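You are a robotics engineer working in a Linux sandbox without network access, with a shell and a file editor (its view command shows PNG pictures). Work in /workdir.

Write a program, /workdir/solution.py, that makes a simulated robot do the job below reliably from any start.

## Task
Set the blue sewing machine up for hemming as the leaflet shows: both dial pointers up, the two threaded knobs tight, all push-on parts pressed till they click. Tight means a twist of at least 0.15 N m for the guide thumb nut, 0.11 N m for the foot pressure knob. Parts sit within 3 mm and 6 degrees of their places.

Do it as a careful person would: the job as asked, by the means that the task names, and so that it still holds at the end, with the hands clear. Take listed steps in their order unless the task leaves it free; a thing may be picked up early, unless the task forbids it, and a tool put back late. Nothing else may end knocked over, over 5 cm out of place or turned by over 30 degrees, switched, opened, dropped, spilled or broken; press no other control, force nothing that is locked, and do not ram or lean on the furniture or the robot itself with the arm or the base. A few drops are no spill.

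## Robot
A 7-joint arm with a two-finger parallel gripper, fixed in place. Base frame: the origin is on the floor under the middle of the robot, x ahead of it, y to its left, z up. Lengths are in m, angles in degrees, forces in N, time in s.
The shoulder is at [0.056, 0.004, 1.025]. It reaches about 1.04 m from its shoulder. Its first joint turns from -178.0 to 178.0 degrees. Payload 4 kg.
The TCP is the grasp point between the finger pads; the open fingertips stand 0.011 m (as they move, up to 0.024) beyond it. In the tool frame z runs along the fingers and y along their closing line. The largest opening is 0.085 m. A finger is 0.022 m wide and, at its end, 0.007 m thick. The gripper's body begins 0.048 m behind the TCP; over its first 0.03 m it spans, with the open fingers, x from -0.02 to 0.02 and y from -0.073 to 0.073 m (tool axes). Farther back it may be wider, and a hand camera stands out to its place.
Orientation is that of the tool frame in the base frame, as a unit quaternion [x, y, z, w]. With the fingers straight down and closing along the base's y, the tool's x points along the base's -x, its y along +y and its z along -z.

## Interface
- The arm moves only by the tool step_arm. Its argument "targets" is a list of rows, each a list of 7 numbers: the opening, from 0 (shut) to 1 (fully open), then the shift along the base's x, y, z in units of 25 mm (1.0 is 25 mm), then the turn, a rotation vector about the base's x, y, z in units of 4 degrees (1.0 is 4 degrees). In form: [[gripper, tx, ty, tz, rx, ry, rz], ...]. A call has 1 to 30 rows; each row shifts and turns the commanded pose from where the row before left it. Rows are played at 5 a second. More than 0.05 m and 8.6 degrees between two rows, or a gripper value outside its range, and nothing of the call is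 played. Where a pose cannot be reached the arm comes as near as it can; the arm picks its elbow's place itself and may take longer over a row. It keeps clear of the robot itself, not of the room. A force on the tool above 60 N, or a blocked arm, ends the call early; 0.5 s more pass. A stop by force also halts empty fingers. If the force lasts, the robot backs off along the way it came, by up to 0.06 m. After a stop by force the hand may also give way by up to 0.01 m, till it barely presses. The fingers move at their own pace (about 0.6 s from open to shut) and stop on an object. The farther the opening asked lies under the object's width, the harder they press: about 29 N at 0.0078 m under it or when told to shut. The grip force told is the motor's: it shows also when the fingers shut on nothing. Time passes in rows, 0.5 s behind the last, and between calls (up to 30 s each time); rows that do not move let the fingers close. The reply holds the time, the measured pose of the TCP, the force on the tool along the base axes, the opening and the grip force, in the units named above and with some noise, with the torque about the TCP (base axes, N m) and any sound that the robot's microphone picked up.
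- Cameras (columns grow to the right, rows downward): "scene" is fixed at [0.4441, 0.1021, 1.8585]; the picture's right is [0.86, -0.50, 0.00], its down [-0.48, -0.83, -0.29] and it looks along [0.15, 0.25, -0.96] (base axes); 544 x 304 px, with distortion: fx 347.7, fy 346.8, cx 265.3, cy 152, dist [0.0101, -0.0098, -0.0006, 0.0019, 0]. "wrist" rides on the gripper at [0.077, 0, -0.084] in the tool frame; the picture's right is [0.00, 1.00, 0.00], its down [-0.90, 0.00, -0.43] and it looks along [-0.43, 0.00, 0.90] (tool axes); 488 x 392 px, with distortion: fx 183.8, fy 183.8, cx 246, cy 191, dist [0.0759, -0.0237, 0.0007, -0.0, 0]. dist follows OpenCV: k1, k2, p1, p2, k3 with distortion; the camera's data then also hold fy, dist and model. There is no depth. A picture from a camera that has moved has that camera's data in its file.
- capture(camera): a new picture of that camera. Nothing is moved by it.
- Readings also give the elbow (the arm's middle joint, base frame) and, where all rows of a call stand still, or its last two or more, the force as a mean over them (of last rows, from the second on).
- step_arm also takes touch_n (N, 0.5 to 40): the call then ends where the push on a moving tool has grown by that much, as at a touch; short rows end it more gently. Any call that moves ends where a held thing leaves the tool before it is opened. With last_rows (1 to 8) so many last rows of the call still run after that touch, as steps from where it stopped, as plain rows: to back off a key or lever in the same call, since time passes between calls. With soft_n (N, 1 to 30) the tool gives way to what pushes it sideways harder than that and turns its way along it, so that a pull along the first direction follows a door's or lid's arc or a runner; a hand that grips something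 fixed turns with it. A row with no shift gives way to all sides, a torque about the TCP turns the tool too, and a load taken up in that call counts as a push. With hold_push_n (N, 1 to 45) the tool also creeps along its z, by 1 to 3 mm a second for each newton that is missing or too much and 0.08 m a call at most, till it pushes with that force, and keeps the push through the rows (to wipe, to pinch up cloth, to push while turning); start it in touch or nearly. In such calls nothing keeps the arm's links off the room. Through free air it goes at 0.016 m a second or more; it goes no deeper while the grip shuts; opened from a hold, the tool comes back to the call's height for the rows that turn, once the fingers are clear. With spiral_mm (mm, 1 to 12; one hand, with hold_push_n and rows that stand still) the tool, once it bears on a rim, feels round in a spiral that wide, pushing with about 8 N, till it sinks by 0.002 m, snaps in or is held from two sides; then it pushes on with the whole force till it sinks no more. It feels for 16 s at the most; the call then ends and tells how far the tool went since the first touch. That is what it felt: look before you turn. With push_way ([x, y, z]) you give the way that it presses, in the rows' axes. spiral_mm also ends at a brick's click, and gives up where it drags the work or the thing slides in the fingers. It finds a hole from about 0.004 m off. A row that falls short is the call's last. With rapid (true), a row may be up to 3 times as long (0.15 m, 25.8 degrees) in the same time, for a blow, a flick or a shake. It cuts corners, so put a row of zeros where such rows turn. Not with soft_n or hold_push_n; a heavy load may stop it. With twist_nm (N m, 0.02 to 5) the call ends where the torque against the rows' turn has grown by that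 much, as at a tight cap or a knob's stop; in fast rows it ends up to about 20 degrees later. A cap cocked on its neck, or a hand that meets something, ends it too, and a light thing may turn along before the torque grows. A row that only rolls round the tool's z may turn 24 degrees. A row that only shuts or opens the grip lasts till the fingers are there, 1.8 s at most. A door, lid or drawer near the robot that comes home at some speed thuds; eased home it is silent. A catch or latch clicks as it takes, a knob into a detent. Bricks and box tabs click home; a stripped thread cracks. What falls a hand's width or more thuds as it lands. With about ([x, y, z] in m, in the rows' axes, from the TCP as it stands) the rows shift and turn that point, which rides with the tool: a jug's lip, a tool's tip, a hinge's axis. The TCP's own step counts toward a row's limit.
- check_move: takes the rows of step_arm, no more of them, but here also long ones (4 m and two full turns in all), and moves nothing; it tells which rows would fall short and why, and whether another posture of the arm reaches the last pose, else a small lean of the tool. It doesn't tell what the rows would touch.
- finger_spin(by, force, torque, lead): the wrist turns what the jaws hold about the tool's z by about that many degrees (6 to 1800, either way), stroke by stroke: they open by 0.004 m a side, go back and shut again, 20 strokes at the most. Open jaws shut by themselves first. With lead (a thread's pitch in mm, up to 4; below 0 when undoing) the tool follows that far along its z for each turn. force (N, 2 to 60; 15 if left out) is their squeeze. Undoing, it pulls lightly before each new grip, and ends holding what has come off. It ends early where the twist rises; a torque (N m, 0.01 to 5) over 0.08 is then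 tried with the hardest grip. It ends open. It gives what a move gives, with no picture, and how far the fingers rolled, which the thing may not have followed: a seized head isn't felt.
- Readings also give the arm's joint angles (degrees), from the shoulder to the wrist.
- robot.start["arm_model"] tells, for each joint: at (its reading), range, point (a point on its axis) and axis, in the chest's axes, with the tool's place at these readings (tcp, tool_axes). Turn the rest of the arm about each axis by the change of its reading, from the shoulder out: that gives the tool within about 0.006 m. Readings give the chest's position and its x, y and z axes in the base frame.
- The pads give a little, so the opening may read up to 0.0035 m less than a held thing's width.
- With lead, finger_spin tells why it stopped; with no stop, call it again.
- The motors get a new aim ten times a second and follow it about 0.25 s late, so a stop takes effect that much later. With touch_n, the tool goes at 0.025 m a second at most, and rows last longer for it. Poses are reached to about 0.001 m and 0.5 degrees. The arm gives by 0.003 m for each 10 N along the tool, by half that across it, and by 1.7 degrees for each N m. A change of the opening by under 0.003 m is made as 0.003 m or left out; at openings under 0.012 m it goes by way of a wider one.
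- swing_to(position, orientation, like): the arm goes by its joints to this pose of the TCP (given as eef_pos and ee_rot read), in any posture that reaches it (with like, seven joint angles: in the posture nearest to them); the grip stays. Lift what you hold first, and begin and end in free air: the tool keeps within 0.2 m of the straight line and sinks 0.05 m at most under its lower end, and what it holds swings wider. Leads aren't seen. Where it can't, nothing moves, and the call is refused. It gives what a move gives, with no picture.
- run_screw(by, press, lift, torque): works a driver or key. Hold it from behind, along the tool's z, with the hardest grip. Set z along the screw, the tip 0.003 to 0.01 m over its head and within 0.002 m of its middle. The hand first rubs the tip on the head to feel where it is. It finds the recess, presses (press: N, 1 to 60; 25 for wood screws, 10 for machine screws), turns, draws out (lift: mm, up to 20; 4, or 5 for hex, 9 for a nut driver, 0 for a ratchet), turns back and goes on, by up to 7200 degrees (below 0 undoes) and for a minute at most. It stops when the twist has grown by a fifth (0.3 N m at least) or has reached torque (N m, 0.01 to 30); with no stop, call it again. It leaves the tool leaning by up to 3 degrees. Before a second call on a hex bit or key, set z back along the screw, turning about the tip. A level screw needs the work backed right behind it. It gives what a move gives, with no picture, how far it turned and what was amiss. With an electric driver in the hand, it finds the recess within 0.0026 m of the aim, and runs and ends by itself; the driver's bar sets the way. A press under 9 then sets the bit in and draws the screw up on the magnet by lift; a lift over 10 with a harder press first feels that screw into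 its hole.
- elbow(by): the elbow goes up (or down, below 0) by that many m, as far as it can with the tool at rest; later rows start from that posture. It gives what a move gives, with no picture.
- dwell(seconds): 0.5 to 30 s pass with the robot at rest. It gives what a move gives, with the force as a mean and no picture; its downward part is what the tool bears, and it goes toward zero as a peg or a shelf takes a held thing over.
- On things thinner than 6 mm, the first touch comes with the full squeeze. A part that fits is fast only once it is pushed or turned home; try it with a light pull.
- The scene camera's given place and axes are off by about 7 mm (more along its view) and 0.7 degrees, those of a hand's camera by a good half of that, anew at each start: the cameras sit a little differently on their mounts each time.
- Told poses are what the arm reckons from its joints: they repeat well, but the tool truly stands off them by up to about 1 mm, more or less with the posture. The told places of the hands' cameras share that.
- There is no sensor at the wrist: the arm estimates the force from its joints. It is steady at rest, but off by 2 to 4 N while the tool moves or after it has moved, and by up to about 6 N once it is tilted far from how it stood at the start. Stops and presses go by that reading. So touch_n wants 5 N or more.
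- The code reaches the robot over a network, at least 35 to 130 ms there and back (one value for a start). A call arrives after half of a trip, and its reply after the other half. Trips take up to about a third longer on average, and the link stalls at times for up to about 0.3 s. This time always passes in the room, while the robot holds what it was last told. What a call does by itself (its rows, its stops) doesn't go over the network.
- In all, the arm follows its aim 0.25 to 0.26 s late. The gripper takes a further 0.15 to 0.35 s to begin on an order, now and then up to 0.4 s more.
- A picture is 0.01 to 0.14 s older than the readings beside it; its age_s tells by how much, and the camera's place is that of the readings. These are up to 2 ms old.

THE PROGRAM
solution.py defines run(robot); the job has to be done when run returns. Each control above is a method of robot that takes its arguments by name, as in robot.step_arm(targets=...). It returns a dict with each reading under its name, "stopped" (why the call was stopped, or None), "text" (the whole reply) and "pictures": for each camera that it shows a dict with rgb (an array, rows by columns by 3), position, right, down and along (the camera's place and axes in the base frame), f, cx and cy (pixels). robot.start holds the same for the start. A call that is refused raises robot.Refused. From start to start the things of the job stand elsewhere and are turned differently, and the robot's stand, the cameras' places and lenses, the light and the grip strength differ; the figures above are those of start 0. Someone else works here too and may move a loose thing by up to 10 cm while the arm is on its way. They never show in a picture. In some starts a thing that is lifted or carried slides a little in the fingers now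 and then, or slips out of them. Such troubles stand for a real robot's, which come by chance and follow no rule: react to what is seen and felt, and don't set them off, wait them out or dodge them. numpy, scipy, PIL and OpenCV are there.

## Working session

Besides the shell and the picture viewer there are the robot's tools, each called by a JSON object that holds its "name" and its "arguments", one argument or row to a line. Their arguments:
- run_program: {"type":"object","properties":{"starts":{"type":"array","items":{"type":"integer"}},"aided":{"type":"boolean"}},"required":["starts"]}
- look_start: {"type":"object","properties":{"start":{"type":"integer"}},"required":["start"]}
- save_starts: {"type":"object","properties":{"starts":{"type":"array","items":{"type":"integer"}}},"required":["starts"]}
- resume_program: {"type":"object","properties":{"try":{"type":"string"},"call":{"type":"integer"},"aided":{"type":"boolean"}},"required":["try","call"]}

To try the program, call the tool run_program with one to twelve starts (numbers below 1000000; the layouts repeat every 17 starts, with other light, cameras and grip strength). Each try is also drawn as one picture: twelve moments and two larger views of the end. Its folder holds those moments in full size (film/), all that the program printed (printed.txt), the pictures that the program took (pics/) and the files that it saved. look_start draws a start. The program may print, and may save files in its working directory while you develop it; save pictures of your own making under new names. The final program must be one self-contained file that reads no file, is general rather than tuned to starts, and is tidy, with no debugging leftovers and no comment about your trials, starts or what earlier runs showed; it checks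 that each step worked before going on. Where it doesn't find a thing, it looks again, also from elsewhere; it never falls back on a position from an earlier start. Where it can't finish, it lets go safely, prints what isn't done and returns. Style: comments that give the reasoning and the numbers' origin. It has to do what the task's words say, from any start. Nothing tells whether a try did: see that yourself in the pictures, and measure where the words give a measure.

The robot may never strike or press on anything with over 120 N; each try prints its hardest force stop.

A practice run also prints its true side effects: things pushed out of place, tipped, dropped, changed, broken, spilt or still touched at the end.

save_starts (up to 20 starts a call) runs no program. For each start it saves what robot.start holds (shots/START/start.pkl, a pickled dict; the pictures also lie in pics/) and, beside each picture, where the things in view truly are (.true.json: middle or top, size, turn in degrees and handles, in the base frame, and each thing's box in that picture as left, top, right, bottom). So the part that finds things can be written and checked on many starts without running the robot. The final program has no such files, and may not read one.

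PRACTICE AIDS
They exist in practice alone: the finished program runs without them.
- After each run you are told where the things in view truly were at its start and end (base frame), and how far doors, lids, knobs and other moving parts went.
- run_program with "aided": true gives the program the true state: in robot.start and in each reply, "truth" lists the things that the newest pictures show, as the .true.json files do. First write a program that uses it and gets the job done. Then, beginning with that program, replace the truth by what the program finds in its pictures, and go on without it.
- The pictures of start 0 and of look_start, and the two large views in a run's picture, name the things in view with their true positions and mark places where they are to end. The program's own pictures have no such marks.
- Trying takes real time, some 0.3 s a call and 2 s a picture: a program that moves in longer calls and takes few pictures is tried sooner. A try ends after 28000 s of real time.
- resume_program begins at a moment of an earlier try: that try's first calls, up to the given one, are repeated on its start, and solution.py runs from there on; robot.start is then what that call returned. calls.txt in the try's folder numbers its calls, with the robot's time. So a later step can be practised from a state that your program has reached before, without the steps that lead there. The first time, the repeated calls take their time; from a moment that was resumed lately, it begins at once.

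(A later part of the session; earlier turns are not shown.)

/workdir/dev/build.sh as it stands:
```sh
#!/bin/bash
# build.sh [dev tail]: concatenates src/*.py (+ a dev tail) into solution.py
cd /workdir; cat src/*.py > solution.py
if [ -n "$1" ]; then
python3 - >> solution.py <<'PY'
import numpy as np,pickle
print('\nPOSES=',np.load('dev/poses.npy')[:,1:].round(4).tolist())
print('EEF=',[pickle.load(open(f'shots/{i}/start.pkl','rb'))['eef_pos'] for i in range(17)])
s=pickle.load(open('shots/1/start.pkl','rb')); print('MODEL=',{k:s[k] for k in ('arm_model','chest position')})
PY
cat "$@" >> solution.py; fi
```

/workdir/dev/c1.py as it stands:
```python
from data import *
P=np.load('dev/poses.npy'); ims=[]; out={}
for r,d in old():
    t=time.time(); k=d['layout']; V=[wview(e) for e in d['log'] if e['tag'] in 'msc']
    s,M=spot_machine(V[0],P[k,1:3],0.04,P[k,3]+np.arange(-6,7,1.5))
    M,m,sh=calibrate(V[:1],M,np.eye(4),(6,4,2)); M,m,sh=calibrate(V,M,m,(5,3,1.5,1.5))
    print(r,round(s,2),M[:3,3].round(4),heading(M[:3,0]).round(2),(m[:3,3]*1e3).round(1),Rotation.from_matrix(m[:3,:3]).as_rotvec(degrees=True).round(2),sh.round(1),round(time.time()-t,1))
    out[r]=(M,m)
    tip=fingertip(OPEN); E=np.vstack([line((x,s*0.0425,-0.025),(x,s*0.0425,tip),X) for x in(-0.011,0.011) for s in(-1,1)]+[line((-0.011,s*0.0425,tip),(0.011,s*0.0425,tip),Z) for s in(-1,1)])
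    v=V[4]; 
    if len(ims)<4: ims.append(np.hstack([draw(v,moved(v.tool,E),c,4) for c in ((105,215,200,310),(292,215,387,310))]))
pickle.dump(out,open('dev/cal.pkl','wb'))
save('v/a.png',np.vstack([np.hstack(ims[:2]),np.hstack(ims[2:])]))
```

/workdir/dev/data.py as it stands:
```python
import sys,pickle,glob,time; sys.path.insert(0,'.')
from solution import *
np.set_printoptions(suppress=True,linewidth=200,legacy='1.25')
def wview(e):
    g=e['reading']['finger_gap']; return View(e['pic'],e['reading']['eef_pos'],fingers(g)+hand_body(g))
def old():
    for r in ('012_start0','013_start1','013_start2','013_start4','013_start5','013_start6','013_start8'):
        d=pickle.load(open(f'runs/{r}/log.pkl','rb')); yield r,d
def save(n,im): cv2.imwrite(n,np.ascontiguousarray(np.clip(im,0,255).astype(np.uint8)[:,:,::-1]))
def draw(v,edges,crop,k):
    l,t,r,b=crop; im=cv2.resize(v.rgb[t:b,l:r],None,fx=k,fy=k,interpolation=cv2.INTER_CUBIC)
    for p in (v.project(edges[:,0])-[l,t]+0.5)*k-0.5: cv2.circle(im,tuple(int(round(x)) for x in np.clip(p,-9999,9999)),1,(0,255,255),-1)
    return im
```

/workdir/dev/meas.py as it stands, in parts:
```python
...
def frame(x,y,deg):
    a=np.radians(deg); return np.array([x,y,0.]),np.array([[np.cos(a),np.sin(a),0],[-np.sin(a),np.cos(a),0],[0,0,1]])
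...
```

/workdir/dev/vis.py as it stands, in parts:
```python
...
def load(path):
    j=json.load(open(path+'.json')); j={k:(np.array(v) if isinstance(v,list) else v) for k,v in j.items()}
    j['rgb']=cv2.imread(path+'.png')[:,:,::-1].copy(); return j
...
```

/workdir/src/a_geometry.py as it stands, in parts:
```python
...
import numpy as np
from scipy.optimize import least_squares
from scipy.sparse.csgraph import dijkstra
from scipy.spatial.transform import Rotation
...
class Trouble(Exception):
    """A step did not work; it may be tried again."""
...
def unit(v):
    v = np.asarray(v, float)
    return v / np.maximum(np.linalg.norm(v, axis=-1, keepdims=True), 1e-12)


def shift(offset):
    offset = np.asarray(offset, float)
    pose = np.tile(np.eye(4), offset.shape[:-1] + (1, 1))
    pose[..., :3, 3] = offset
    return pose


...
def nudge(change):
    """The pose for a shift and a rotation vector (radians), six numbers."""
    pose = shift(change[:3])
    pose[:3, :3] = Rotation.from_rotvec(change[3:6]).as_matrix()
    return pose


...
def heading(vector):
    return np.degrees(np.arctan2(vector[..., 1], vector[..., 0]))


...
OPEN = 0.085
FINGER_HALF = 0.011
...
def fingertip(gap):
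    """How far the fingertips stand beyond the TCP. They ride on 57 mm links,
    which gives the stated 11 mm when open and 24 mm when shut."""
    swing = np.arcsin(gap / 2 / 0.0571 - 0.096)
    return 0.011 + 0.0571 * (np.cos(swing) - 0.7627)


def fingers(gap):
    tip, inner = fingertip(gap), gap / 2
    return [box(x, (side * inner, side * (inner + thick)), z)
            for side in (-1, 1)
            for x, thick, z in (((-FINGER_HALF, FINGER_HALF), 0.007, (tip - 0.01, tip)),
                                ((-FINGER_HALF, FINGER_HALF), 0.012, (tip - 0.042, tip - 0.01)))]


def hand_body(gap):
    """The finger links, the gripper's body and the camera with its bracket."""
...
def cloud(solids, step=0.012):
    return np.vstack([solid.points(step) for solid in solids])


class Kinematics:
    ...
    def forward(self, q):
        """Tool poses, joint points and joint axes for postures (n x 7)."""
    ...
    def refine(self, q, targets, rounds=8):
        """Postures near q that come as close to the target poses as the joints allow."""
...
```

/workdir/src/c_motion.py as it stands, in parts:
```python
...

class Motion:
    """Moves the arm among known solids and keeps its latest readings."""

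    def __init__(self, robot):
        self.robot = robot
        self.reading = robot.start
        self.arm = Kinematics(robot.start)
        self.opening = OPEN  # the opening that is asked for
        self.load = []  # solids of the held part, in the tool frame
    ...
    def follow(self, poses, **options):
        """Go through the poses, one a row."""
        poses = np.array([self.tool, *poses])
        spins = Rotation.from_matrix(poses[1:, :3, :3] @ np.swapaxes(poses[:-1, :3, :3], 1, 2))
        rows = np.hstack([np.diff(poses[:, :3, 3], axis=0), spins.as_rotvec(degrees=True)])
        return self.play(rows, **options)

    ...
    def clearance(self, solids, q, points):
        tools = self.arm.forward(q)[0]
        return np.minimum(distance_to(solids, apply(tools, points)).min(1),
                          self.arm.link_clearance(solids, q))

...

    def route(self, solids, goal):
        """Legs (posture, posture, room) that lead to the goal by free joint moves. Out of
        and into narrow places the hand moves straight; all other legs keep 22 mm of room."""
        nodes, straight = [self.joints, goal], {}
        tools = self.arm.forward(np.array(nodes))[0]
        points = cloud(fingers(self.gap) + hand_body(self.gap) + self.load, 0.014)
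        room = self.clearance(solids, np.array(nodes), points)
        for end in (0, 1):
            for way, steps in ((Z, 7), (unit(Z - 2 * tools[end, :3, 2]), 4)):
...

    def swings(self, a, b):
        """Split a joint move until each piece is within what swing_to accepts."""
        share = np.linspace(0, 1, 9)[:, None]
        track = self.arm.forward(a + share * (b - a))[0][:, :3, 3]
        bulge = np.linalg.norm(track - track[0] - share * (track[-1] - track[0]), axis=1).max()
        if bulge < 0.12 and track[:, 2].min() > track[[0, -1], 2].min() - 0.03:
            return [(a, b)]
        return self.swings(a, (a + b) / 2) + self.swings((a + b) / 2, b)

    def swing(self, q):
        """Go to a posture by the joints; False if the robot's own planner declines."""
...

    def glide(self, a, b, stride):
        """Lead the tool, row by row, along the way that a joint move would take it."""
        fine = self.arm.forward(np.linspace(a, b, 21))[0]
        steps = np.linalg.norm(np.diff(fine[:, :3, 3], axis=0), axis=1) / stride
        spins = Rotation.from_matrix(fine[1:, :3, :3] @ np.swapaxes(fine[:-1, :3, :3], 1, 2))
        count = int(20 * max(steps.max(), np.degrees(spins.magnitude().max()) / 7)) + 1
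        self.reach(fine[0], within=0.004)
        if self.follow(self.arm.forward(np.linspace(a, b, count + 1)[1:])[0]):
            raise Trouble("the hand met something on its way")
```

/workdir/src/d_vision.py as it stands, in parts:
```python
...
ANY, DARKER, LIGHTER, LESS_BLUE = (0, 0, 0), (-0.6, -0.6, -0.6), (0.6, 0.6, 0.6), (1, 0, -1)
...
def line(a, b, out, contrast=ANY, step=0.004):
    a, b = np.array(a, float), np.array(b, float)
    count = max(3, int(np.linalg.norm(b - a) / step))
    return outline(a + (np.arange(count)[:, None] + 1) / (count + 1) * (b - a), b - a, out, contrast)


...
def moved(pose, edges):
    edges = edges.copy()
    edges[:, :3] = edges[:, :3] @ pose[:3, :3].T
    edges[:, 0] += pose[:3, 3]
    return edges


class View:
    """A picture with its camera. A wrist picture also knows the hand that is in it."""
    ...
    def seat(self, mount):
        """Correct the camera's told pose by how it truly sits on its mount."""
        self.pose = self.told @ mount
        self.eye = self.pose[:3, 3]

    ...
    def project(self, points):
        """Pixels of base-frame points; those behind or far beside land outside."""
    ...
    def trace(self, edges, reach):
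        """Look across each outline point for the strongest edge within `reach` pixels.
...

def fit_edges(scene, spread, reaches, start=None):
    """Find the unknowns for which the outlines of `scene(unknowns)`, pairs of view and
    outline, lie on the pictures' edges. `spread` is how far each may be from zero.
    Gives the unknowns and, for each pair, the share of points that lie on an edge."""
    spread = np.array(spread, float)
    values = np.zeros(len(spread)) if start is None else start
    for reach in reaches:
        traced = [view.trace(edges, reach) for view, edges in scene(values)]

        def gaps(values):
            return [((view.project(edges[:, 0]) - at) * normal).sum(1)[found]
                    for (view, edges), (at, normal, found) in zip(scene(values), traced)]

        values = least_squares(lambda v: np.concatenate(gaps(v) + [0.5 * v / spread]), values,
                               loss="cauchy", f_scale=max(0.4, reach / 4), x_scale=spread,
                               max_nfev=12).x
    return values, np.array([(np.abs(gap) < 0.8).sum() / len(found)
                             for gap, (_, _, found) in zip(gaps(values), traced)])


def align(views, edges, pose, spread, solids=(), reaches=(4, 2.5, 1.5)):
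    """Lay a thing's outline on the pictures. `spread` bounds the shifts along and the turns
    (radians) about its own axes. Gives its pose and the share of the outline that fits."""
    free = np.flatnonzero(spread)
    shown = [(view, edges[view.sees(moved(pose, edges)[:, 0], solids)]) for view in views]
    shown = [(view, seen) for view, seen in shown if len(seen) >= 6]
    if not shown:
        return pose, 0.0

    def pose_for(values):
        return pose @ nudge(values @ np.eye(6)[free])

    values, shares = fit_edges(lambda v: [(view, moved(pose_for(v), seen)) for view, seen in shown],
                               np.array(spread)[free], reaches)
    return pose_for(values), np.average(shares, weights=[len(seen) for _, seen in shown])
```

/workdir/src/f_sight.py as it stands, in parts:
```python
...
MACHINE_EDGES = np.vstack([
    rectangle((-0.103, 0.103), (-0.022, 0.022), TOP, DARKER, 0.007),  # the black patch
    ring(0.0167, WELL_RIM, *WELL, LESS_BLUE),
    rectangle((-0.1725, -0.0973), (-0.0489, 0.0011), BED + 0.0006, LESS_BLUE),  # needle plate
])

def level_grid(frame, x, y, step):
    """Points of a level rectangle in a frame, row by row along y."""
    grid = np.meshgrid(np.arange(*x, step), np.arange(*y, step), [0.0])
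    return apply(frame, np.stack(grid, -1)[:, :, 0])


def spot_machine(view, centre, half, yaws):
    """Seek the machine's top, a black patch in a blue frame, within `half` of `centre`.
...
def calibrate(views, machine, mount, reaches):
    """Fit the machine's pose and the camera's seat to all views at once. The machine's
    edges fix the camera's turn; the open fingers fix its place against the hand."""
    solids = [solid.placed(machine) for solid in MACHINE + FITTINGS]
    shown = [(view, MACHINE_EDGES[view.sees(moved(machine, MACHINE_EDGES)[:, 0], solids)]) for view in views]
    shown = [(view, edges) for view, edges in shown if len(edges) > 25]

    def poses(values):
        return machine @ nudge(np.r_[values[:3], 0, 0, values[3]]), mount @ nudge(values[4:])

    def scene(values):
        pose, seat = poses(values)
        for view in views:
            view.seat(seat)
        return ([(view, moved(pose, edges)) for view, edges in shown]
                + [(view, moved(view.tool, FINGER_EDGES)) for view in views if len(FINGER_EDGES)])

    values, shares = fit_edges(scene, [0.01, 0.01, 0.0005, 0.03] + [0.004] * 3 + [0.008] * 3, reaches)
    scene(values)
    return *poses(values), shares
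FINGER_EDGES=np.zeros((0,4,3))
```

View /workdir/start0/pics/000_scene.png

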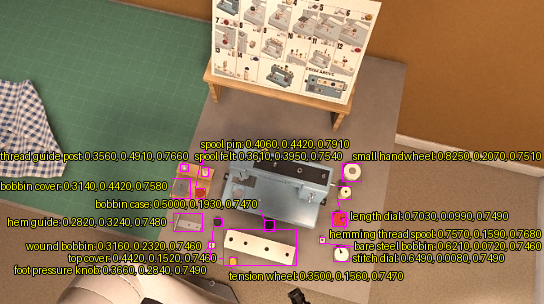

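```bash
cd /workdir && python3 - <<'E'
import re
s=open('src/f_sight.py').read()
s=s.replace("FINGER_EDGES=np.zeros((0,4,3))\n","")
s=s.replace('''])


def level_grid''','''])
# The far edge and the tip of each open finger's pad, in the tool frame.
FINGER_EDGES = np.vstack([
    edge for y, tip in ((-OPEN / 2, fingertip(OPEN)), (OPEN / 2, fingertip(OPEN)))
    for edge in (line((-FINGER_HALF, y, -0.022), (-FINGER_HALF, y, tip), -X, DARKER),
                 line((-FINGER_HALF, y, tip), (0.008, y, tip), Z, DARKER, 0.003))])


def level_grid''')
s=s.replace("return machine @ nudge(np.r_[values[:3], 0, 0, values[3]]), mount @ nudge(values[4:])","return machine @ nudge(np.r_[values[:2], 0, 0, 0, values[2]]), mount @ nudge(values[3:])")
s=s.replace("[0.01, 0.01, 0.0005, 0.03]","[0.01, 0.01, 0.03]").replace(" for view in views if len(FINGER_EDGES)])"," for view in views])")
open('src/f_sight.py','w').write(s)
E
dev/build.sh; cd /workdir; PYTHONPATH=dev python3 dev/c1.py
```

```text
Traceback (most recent call last):
  File "/workdir/dev/c1.py", line 1, in <module>
    from data import *
  File "/workdir/dev/data.py", line 2, in <module>
    from solution import *
  File "/workdir/solution.py", line 14, in <module>
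    import cv2
ModuleNotFoundError: No module named 'cv2'
```

```bash
cd /workdir; echo "PP=$PYTHONPATH"; python3 dev/c1.py
```

```text
012_start0 0.78 [0.62   0.2779 0.74  ] -45.02 [-0.3 -1.7  0.1] [-0.1   0.28 -0.34] [1.  1.  1.  1.  0.9 0.9 1.  1.  1.  1.  1.  0.9 1.  0.9 0.5 1.  0.9 1. ] 0.5
013_start1 0.65 [0.3924 0.5349 0.74  ] -0.11 [-2.   1.7 -3.2] [ 0.35 -0.22 -0.15] [1.  0.8 0.9 0.9 0.9 1.  1.  0.9 1.  1.  1.  1.  1.  1.  1.  1. ] 0.5
013_start2 0.59 [ 0.3833 -0.4432  0.74  ] -135.09 [-0.5 -0.9 -2.6] [ 0.18 -0.42  0.07] [1.  1.  0.8 1.  1.  1.  1.  0.8 1.  1.  0.9 0.9 1.  1.  0.5 1.  1.  1.  1. ] 0.5
013_start4 0.89 [ 0.5898 -0.3246  0.74  ] -82.52 [-9.  -1.7  0.7] [-0.25  1.02 -7.16] [1.  0.  0.1 0.  0.  0.3 0.3 0.2 0.2 0.3 0.3 0.3 0.2 0.2 0.2 0.2 0.4 0.2 0.2] 0.9
013_start5 0.88 [ 0.4543 -0.3021  0.74  ] -135.15 [-4.9  2.7  7. ] [-0.02  0.04 -0.11] [0.9 1.  0.8 1.  1.  1.  0.5 0.9 1.  1.  0.9 0.9 1.  1.  0.6 1.  1.  1.  1. ] 0.5
013_start6 1.0 [0.5343 0.2081 0.74  ] -89.91 [-2.7  2.7  3. ] [ 0.01  0.43 -0.04] [1.  1.  0.9 1.  0.9 0.8 0.8 1.  1.  1.  1.  0.9 1.  1.  0.9 0.9 0.8 1.  1. ] 0.5
013_start8 0.8 [ 0.2079 -0.5354  0.74  ] 179.8 [ 0.3 -1.2 -3.7] [0.35 0.51 0.52] [0.9 0.6 0.9 0.7 0.9 0.7 0.9 1.  1.  1.  1.  1.  1.  1.  1.  0.8 1.  1.  1. ] 0.7
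```

```bash
cd /workdir && python3 - <<'E'
s=open('src/d_vision.py').read()
a=s.index('def fit_edges'); b=s.index('def align')
s=s[:a]+'''def fit_edges(scene, spread, reaches):
    """Find the unknowns for which the outlines of `scene(unknowns)`, pairs of view and
    outline, lie on the pictures' edges. `spread` is how far each may be from zero.
    Gives the unknowns and, for each pair, the share of points that lie on an edge."""
    values, probes = np.zeros(len(spread)), np.diag(spread) / 100
    for reach in reaches:
        traced = [view.trace(edges, reach) for view, edges in scene(values)]

        def gaps(values):
            return [((view.project(edges[:, 0]) - at) * normal).sum(1)[found]
                    for (view, edges), (at, normal, found) in zip(scene(values), traced)]

        gap = np.concatenate(gaps(values))
        slopes = np.array([np.concatenate(gaps(values + probe)) - gap for probe in probes]).T * 100
        change = np.zeros(len(spread))
        for _ in range(8):
            # Points that caught a wrong edge lose their weight; a pixel is good to about 0.5.
            weight = 4 / (1 + ((gap + slopes @ change) / max(0.4, reach / 4)) ** 2)
            change = -np.linalg.solve(slopes.T * weight @ slopes + np.eye(len(spread)),
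                                      slopes.T * weight @ gap + values / spread)
        values = values + change * spread
    return values, np.array([(np.abs(gap) < 0.8).sum() / len(found)
                             for gap, (_, _, found) in zip(gaps(values), traced)])


'''+s[b:]
open('src/d_vision.py','w').write(s)
s=open('src/a_geometry.py').read().replace("from scipy.optimize import least_squares\n","");open('src/a_geometry.py','w').write(s)
s=open('src/f_sight.py').read().replace("fit_edges(scene, [0.01, 0.01, 0.03] + [0.004] * 3 + [0.008] * 3, reaches)","fit_edges(scene, np.array([0.01, 0.01, 0.03] + [0.004] * 3 + [0.006] * 3), reaches)");open('src/f_sight.py','w').write(s)
E
dev/build.sh; python3 dev/c1.py; python3 -c "
import numpy as np; print(np.load('dev/poses.npy').round(3))"
```

```text
012_start0 0.78 [0.62   0.2779 0.74  ] -45.02 [-0.3 -1.7  0.1] [-0.1   0.28 -0.34] [1.  1.  1.  1.  0.9 0.9 1.  1.  1.  1.  1.  0.9 1.  0.9 0.5 1.  0.9 1. ] 0.2
013_start1 0.65 [0.3923 0.5349 0.74  ] -0.11 [-2.   1.7 -3.2] [ 0.34 -0.23 -0.14] [1.  0.8 0.9 0.9 0.9 1.  1.  0.9 1.  1.  1.  1.  1.  1.  1.  1. ] 0.2
013_start2 0.59 [ 0.3833 -0.4432  0.74  ] -135.09 [-0.5 -0.9 -2.6] [ 0.18 -0.41  0.07] [1.  1.  0.8 1.  1.  1.  1.  0.8 1.  1.  0.9 0.9 1.  1.  0.5 1.  1.  1.  1. ] 0.2
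013_start4 0.89 [ 0.5868 -0.3475  0.74  ] -90.04 [ 1.7 -3.6  2. ] [-0.52 -0.23  0.18] [0.8 0.9 0.9 0.2 0.  0.1 0.3 0.1 0.1 0.3 0.1 0.1 0.1 0.3 0.2 0.3 0.2 0.2 0.2] 0.2
013_start5 0.88 [ 0.4543 -0.3021  0.74  ] -135.14 [-4.9  2.7  7. ] [-0.02  0.05 -0.11] [0.9 1.  0.8 1.  0.9 1.  0.5 0.9 1.  1.  0.9 0.9 1.  1.  0.6 1.  1.  1.  1. ] 0.2
013_start6 1.0 [0.5343 0.208  0.74  ] -89.92 [-2.6  2.7  3. ] [ 0.01  0.43 -0.03] [1.  1.  1.  1.  0.9 0.8 0.8 1.  1.  1.  1.  0.9 1.  1.  0.9 0.9 0.8 1.  1. ] 0.2
013_start8 0.8 [ 0.2078 -0.5355  0.74  ] 179.84 [ 0.3 -1.2 -3.7] [0.36 0.52 0.48] [0.9 0.8 0.5 0.9 0.7 1.  0.7 0.9 1.  1.  1.  1.  1.  1.  1.  1.  0.8 1.  1.  1. ] 0.2
[[ 9.310e-01  6.190e-01  2.780e-01 -4.500e+01]
 [ 8.760e-01  3.800e-01  5.420e-01  0.000e+00]
 [ 4.660e-01  3.800e-01 -4.380e-01 -1.350e+02]
 [ 1.021e+00  6.160e-01  2.620e-01 -4.500e+01]
 [ 8.340e-01  5.800e-01 -3.500e-01 -9.000e+01]
 [ 1.105e+00  4.440e-01 -3.220e-01 -1.350e+02]
 [ 9.800e-01  5.280e-01  2.140e-01 -9.000e+01]
 [ 8.490e-01  5.040e-01  3.140e-01 -4.500e+01]
 [ 8.050e-01  2.080e-01 -5.180e-01 -1.800e+02]
 [ 8.540e-01  5.760e-01  1.500e-01 -9.000e+01]
 [ 9.100e-01  4.440e-01  5.180e-01 -4.500e+01]
 [ 1.046e+00  6.200e-01  2.500e-01 -4.500e+01]
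 [ 7.960e-01  5.400e-01  1.380e-01 -9.000e+01]
 [ 6.000e-01  6.160e-01  2.100e-01 -4.500e+01]
 [ 4.920e-01  4.800e-01 -3.340e-01 -9.000e+01]
 [ 1.024e+00  5.400e-01  2.000e-03 -9.000e+01]
 [ 8.790e-01  5.720e-01  2.300e-01 -4.500e+01]]
```

```bash
cd /workdir && cat > dev/c2.py <<'E'
from data import *
cal=pickle.load(open('dev/cal.pkl','rb'))
for r,d in old():
    if r!='013_start4': continue
    M,m=cal[r]; ims=[]
    for e in [e for e in d['log'] if e['tag'] in 'msc'][:6]:
        v=wview(e); v.seat(m); print(e['reading']['finger_gap'])
        ims.append(draw(v,np.vstack([moved(M,MACHINE_EDGES),moved(v.tool,FINGER_EDGES)]),(0,0,488,392),1))
    save('v/a.png',np.vstack([np.hstack(ims[:3]),np.hstack(ims[3:])]))
E
python3 dev/c2.py
```

```text
0.0853
0.0853
0.0853
0.0853
0.0853
0.0853
```

View /workdir/v/a.png

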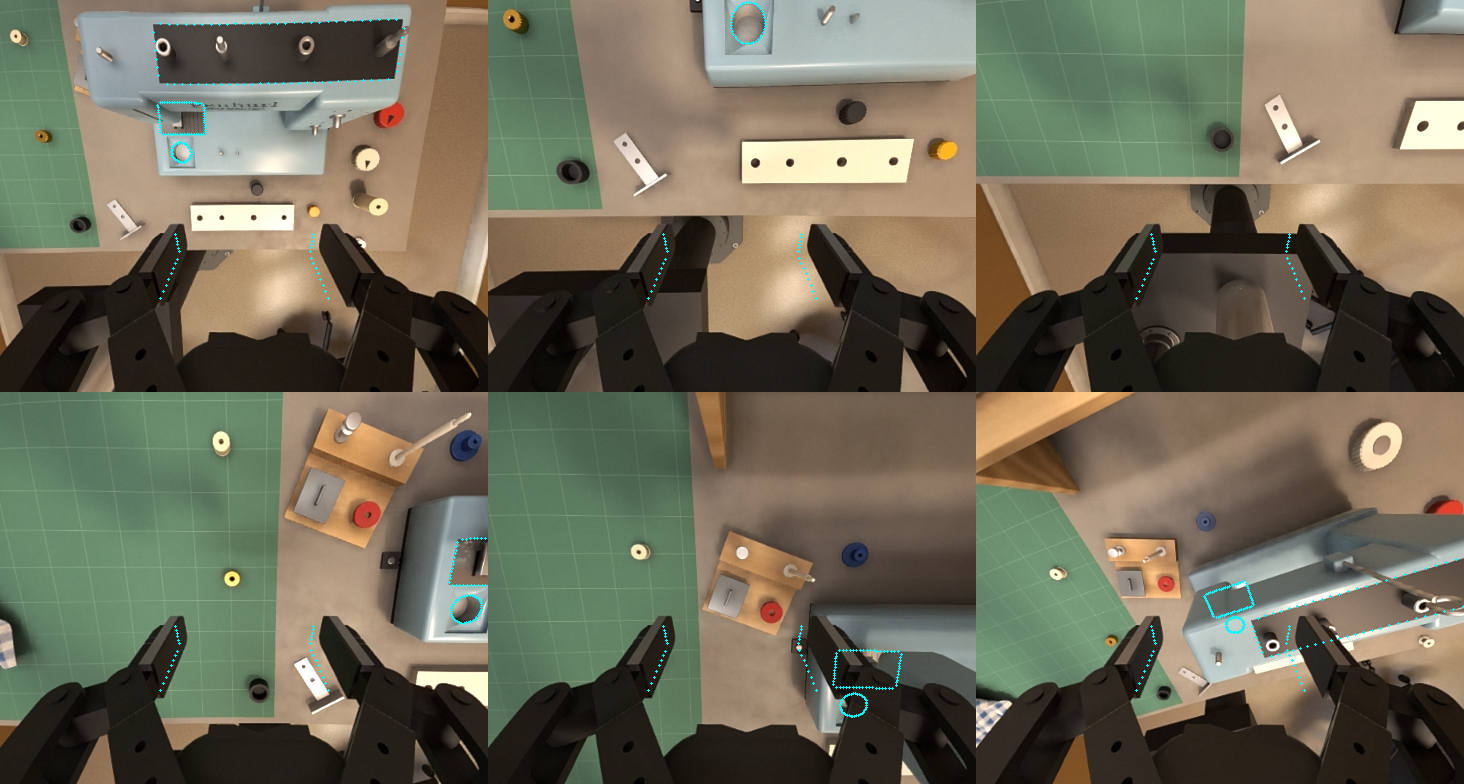

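```bash
cd /workdir && sed -i 's/np.eye(4),(6,4,2))/np.eye(4),(12,8,4,2))/' dev/c1.py && python3 dev/c1.py
```

```text
012_start0 0.78 [0.62   0.2779 0.74  ] -45.02 [-0.3 -1.7  0.1] [-0.1   0.27 -0.34] [1.  1.  1.  1.  0.9 0.9 1.  1.  1.  1.  1.  0.9 1.  0.9 0.5 1.  0.9 1. ] 0.2
013_start1 0.65 [0.3924 0.5348 0.74  ] -0.15 [-1.9  1.6 -3.2] [ 0.33 -0.25 -0.11] [1.  0.8 0.9 0.9 0.9 1.  1.  0.9 1.  1.  1.  1.  1.  1.  1.  1. ] 0.2
013_start2 0.59 [ 0.3833 -0.4432  0.74  ] -135.09 [-0.5 -0.9 -2.6] [ 0.18 -0.41  0.07] [1.  1.  0.8 1.  1.  1.  1.  0.8 1.  1.  0.9 0.9 1.  1.  0.5 1.  1.  1.  1. ] 0.2
013_start4 0.89 [ 0.5849 -0.3415  0.74  ] -89.95 [-3.3  1.2  1.7] [-0.03 -0.36  0.1 ] [1.  1.  0.9 0.9 1.  0.7 0.6 0.7 1.  0.9 1.  1.  1.  1.  1.  1.  1.  1.  1. ] 0.2
013_start5 0.88 [ 0.4543 -0.3021  0.74  ] -135.14 [-4.9  2.7  7. ] [-0.02  0.04 -0.11] [0.9 1.  0.8 1.  0.9 1.  0.5 0.9 1.  1.  0.9 0.9 1.  1.  0.6 1.  1.  1.  1. ] 0.2
013_start6 1.0 [0.5343 0.2081 0.74  ] -89.91 [-2.6  2.7  3. ] [ 0.01  0.43 -0.03] [1.  1.  1.  1.  0.9 0.8 0.8 1.  1.  1.  1.  0.9 1.  1.  0.9 0.9 0.8 1.  1. ] 0.2
013_start8 0.8 [ 0.2078 -0.5354  0.74  ] 179.83 [ 0.3 -1.2 -3.7] [0.36 0.53 0.48] [0.9 0.8 0.5 0.9 0.7 1.  0.7 0.9 1.  1.  1.  1.  1.  1.  1.  1.  0.8 1.  1.  1. ] 0.2
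```

```bash
cd /workdir && python3 - <<'E'
s=open('src/c_motion.py').read()
a=s.index('    def route(self'); b=s.index('    def swings(self')
s=s[:a]+'''    def route(self, solids, begin, goal, points):
        """Legs (posture, posture, roomy) that lead from one posture to another by joint moves
        on which the tool's points stay clear. Narrow places are left in short straight steps."""
        nodes, steps = [begin, goal], set()
        tools = self.arm.forward(np.array(nodes))[0]
        for end, tool in enumerate(tools):
            inward = unit((self.arm.shoulder - tool[:3, 3]) * [1, 1, 0])
            for way, count in ((Z, 7), (unit(Z - 2 * tool[:3, 2]), 4), (unit(Z + inward), 6)):
                last = end
                for step in range(1, count + 1):
                    nodes.append(self.arm.refine(nodes[last][None], (shift(0.05 * step * way) @ tool)[None])[0])
                    steps |= {(last, len(nodes) - 1), (len(nodes) - 1, last)}
                    last = len(nodes) - 1
        nodes = np.vstack(nodes + [high_posture(heading(tool[:3, 3] - self.arm.shoulder), end[6])
                                   for tool in tools for end in nodes[:2]])
        length = np.linalg.norm((nodes[:, None] - nodes) * [1, 1, 1, 1, 0.6, 0.6, 0.4], axis=2) + 15
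        room = self.clearance(solids, nodes, points)
        price = length + 150 * (np.minimum.outer(room, room) < ROOMY)
        for leg in steps:
            price[leg] = length[leg] - 10
        roomy = {}
        while True:
            total, before = dijkstra(price, indices=0, return_predecessors=True)
            if not np.isfinite(total[1]) or len(roomy) > 150:
                raise Trouble("no free way for the arm")
            path = [1]
            while path[0]:
                path.insert(0, before[path[0]])
            legs = list(zip(path, path[1:]))
            unchecked = [leg for leg in legs if leg not in roomy]
            if not unchecked:
                return [(nodes[a], nodes[b], roomy[a, b]) for a, b in legs]
            a, b = unchecked[0]
            q = np.linspace(nodes[a], nodes[b], int(length[a, b] / 2.5) + 3)
            rooms = self.clearance(solids, q, points)
            roomy[a, b] = rooms.min() >= ROOMY and (a, b) not in steps
            if (a, b) in steps:
                needed = min(0.002, room[a] - 0.002 if a < 2 else 1, room[b] - 0.002 if b < 2 else 1)
            else:
                needed = 0.01
                price[a, b] = length[a, b] + (0 if roomy[a, b] else 150)
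            if rooms.min() < needed:
                price[a, b] = price[b, a] = np.inf

    def travel(self, solids, target, posture):
        """Go to a pose in the given posture."""
        goal = self.arm.refine(posture[None], target[None])[0]
        points = cloud(fingers(self.gap) + hand_body(self.gap) + self.load, 0.014)
        pending = []
        for a, b, roomy in self.route(solids, self.joints, goal, points):
            for begin, end in self.swings(a, b):
                if roomy:
                    self.glide(pending)
                    pending = []
                if not (roomy and self.swing(end)):
                    pending.append((begin, end))
        self.glide(pending)
        self.reach(target)

'''+s[b:]
a=s.index('    def glide(self')
s=s[:a]+'''    def glide(self, moves):
        """Lead the tool, row by row, along the way that these joint moves would take it."""
        poses = []
        for a, b in moves:
            fine = self.arm.forward(np.linspace(a, b, 21))[0]
            steps = np.linalg.norm(np.diff(fine[:, :3, 3], axis=0), axis=1) / 0.026
            spins = Rotation.from_matrix(fine[1:, :3, :3] @ np.swapaxes(fine[:-1, :3, :3], 1, 2))
            count = int(20 * max(steps.max(), np.degrees(spins.magnitude().max()) / 7)) + 1
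            if not poses:
                self.reach(fine[0], within=0.004)
            poses.extend(self.arm.forward(np.linspace(a, b, count + 1)[1:])[0])
        if poses and self.follow(poses):
            raise Trouble("the hand met something on its way")
'''
s=s.replace('''class Motion:''','''ROOMY = 0.022  # swing_to strays from the joints' straight line, so it needs this much room


def high_posture(bearing, roll):
    """The hand high over the table's near edge, where it can swing and turn freely."""
    return np.array([bearing, 12, 0, 72, 0, 85, roll])


class Motion:''')
open('src/c_motion.py','w').write(s)
E
cat > dev/sc.py <<'E'
from data import *
P=np.load('dev/poses.npy')
for i in range(17):
    st=pickle.load(open(f'shots/{i}/start.pkl','rb')); v=View(st['pictures']['scene']); t=time.time()
    s,M=spot_machine(v,(0.35,0),0.65,range(0,360,4))
    print(i,round(s,2),M[:2,3].round(3),heading(M[:3,0]).round(),P[i].round(3),round(time.time()-t,1),st['joint angles'])
E
dev/build.sh; python3 dev/sc.py; cat shots/0/pics/*scene.true.json | head -c 2500
```

```text
0 0.9 [0.618 0.268] -44.0 [  0.931   0.619   0.278 -45.   ] 2.7 [-137.3, -34.5, -88.7, 83.4, -34.8, 96.1, -135.3]
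1 0.86 [0.382 0.544] 0.0 [0.876 0.38  0.542 0.   ] 3.0 [77.4, 15.0, 0.2, 81.2, 0.0, 83.9, 102.8]
2 0.24 [ 0.394 -0.544] -44.0 [   0.466    0.38    -0.438 -135.   ] 2.8 [-18.6, 13.5, 26.0, 76.3, -5.9, 91.5, -136.2]
3 0.94 [0.614 0.264] -44.0 [  1.021   0.616   0.262 -45.   ] 2.7 [-14.2, 0.6, 6.3, 85.5, 0.0, 94.0, -159.5]
4 0.87 [ 0.582 -0.348] -88.0 [  0.834   0.58   -0.35  -90.   ] 2.7 [-9.8, 7.7, 24.7, 75.5, -3.3, 97.6, -146.2]
5 0.98 [ 0.442 -0.324] -136.0 [   1.105    0.444   -0.322 -135.   ] 2.7 [-37.9, 4.0, 26.0, 78.9, -1.8, 97.5, -116.3]
6 0.93 [0.526 0.212] -92.0 [  0.98    0.528   0.214 -90.   ] 2.8 [49.5, 2.8, -0.5, 87.0, 0.0, 90.2, 130.1]
7 0.78 [0.502 0.316] -44.0 [  0.849   0.504   0.314 -45.   ] 2.7 [-125.7, -27.8, -70.4, 80.6, -27.4, 107.3, -131.1]
8 0.76 [ 0.21  -0.516] 180.0 [   0.805    0.208   -0.518 -180.   ] 2.8 [-20.3, 2.6, 26.3, 75.6, -1.2, 101.9, -133.6]
9 0.82 [0.578 0.148] -88.0 [  0.854   0.576   0.15  -90.   ] 3.0 [57.1, 3.7, -0.1, 81.5, 0.1, 94.7, 122.8]
10 0.85 [0.446 0.516] -44.0 [  0.91    0.444   0.518 -45.   ] 2.7 [-25.4, 23.7, -65.7, 78.6, 21.5, 91.0, 142.1]
11 0.98 [0.618 0.252] -44.0 [  1.046   0.62    0.25  -45.   ] 2.8 [-4.8, 1.2, 26.7, 79.3, -0.6, 99.6, -148.6]
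12 0.75 [0.538 0.136] -88.0 [  0.796   0.54    0.138 -90.   ] 2.8 [14.8, 1.4, -11.2, 87.6, 0.3, 91.2, 154.0]
13 0.18 [0.474 0.196] 64.0 [  0.6     0.616   0.21  -45.   ] 2.7 [-1.3, 21.9, -38.3, 66.4, 13.5, 96.0, 146.5]
14 0.43 [ 0.49  -0.364] -88.0 [  0.492   0.48   -0.334 -90.   ] 2.7 [-18.7, 12.9, 17.4, 72.4, -3.9, 95.3, -144.7]
15 0.92 [0.538 0.   ] -88.0 [  1.024   0.54    0.002 -90.   ] 2.7 [-13.7, 0.6, 7.8, 85.2, -0.1, 94.1, -158.5]
16 0.85 [0.574 0.228] -44.0 [  0.879   0.572   0.23  -45.   ] 2.8 [71.2, 17.2, 0.1, 78.2, -0.1, 84.7, 108.9]
{"time_s": 0.0, "things": [{"name": "bobbin case", "centre": [0.5, 0.193, 0.747], "size": [0.032, 0.032, 0.014], "yaw": -52.0, "tilt": 0, "foot_top_z": [0.74, 0.755], "box": [264, 220, 274, 231]}, {"name": "wound bobbin", "centre": [0.316, 0.232, 0.746], "size": [0.02, 0.02, 0.012], "yaw": -114.0, "tilt": 0, "foot_top_z": [0.74, 0.752], "box": [208, 242, 215, 248]}, {"name": "hem guide", "centre": [0.282, 0.324, 0.748], "size": [0.078, 0.056, 0.016], "yaw": -43.0, "tilt": 0, "foot_top_z": [0.74, 0.756], "box": [173, 213, 202, 231]}, {"name": "top cover", "centre": [0.442, 0.152, 0.746], "size": [0.218, 0.056, 0.012], "yaw": -45.0, "tilt": 0, "foot_top_z": [0.74, 0.752], "box": [223, 229, 296, 265]}, {"name": "spool felt", "centre": [0.361, 0.395, 0.754], "size": [0.032, 0.032, 0.005], "yaw": -45.0, "tilt": 0, "foot_top_z": [0.752, 0.757], "box": [195, 188, 205, 198]}, {"name": "hemming thread spool", "centre": [0.757, 0.159, 0.768], "size": [0.032, 0.032, 0.056], "yaw": -158.0, "tilt": 0, "foot_top_z": [0.74, 0.796], "box": [337, 186, 351, 199]}, {"name": "bare steel bobbin", "centre": [0.621, 0.072, 0.746], "size": [0.02, 0.02, 0.012], "yaw": 153.0, "tilt": 0, "foot_top_z": [0.74, 0.752], "box": [319, 237, 325, 243]}, {"name": "bobbin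 cover", "centre": [0.314, 0.442, 0.758], "size": [0.046, 0.054, 0.012], "yaw": -45.0, "tilt": 0, "foot_top_z": [0.752, 0.764], "box": [171, 178, 190, 198]}, {"name": "guide thumb nut", "centre": [0.614, 0.414, 0.745], "size": [0.023, 0.023, 0.011], "yaw": -27.0, "tilt": 0, "foot_top_z": [0.74, 0.751]}, {"name": "stitch dial", "centre": [0.649, 0.008, 0.749], "size": [0.043, 0.043, 0.018], "yaw": -11.0, "tilt": 0, "foot_top_z": [0.74, 0.758], "box": [333, 247, 349, 261]}, {"name": "length dial", "centre": [0.703, 0.099, 0.749], "size": [0.043, 0.043, 0.018], "yaw": -109.0, "tilt": 0, "foot_top_z": [0.74, 0.758], "box": [332, 212, 346, 226]}, {"name": "small handwheel", "centre": [0.825, 0.207, 0.751], "size": [0.055, 0.055, 0.022], "yaw": 77.0, "tilt": 0, "foot_top_z": [0.74, 0.762], "box": [342, 163, 361, 181]}, {"name": "foot pressure knob", "centre": [0.366, 0.284, 0.749], "size": [0.025, 0.025, 0.018], "yaw": -101.0, "tilt": 0, "foot_top_z": [0.74, 0.758], "box": [213, 218, 222, 226]}, {"name": "thread guide post", "centre": [0.356, 0.491, 0.766], "size": [0.016, 0.016, 0.037], "yaw": -45.0, "tilt": 0, "foot_top_z": [0.748, 0.785], "box": [180, 164, 188, 171]}, {"name": "tension wheel", "centre": [0.35, 0.156, 0.747], "si
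```

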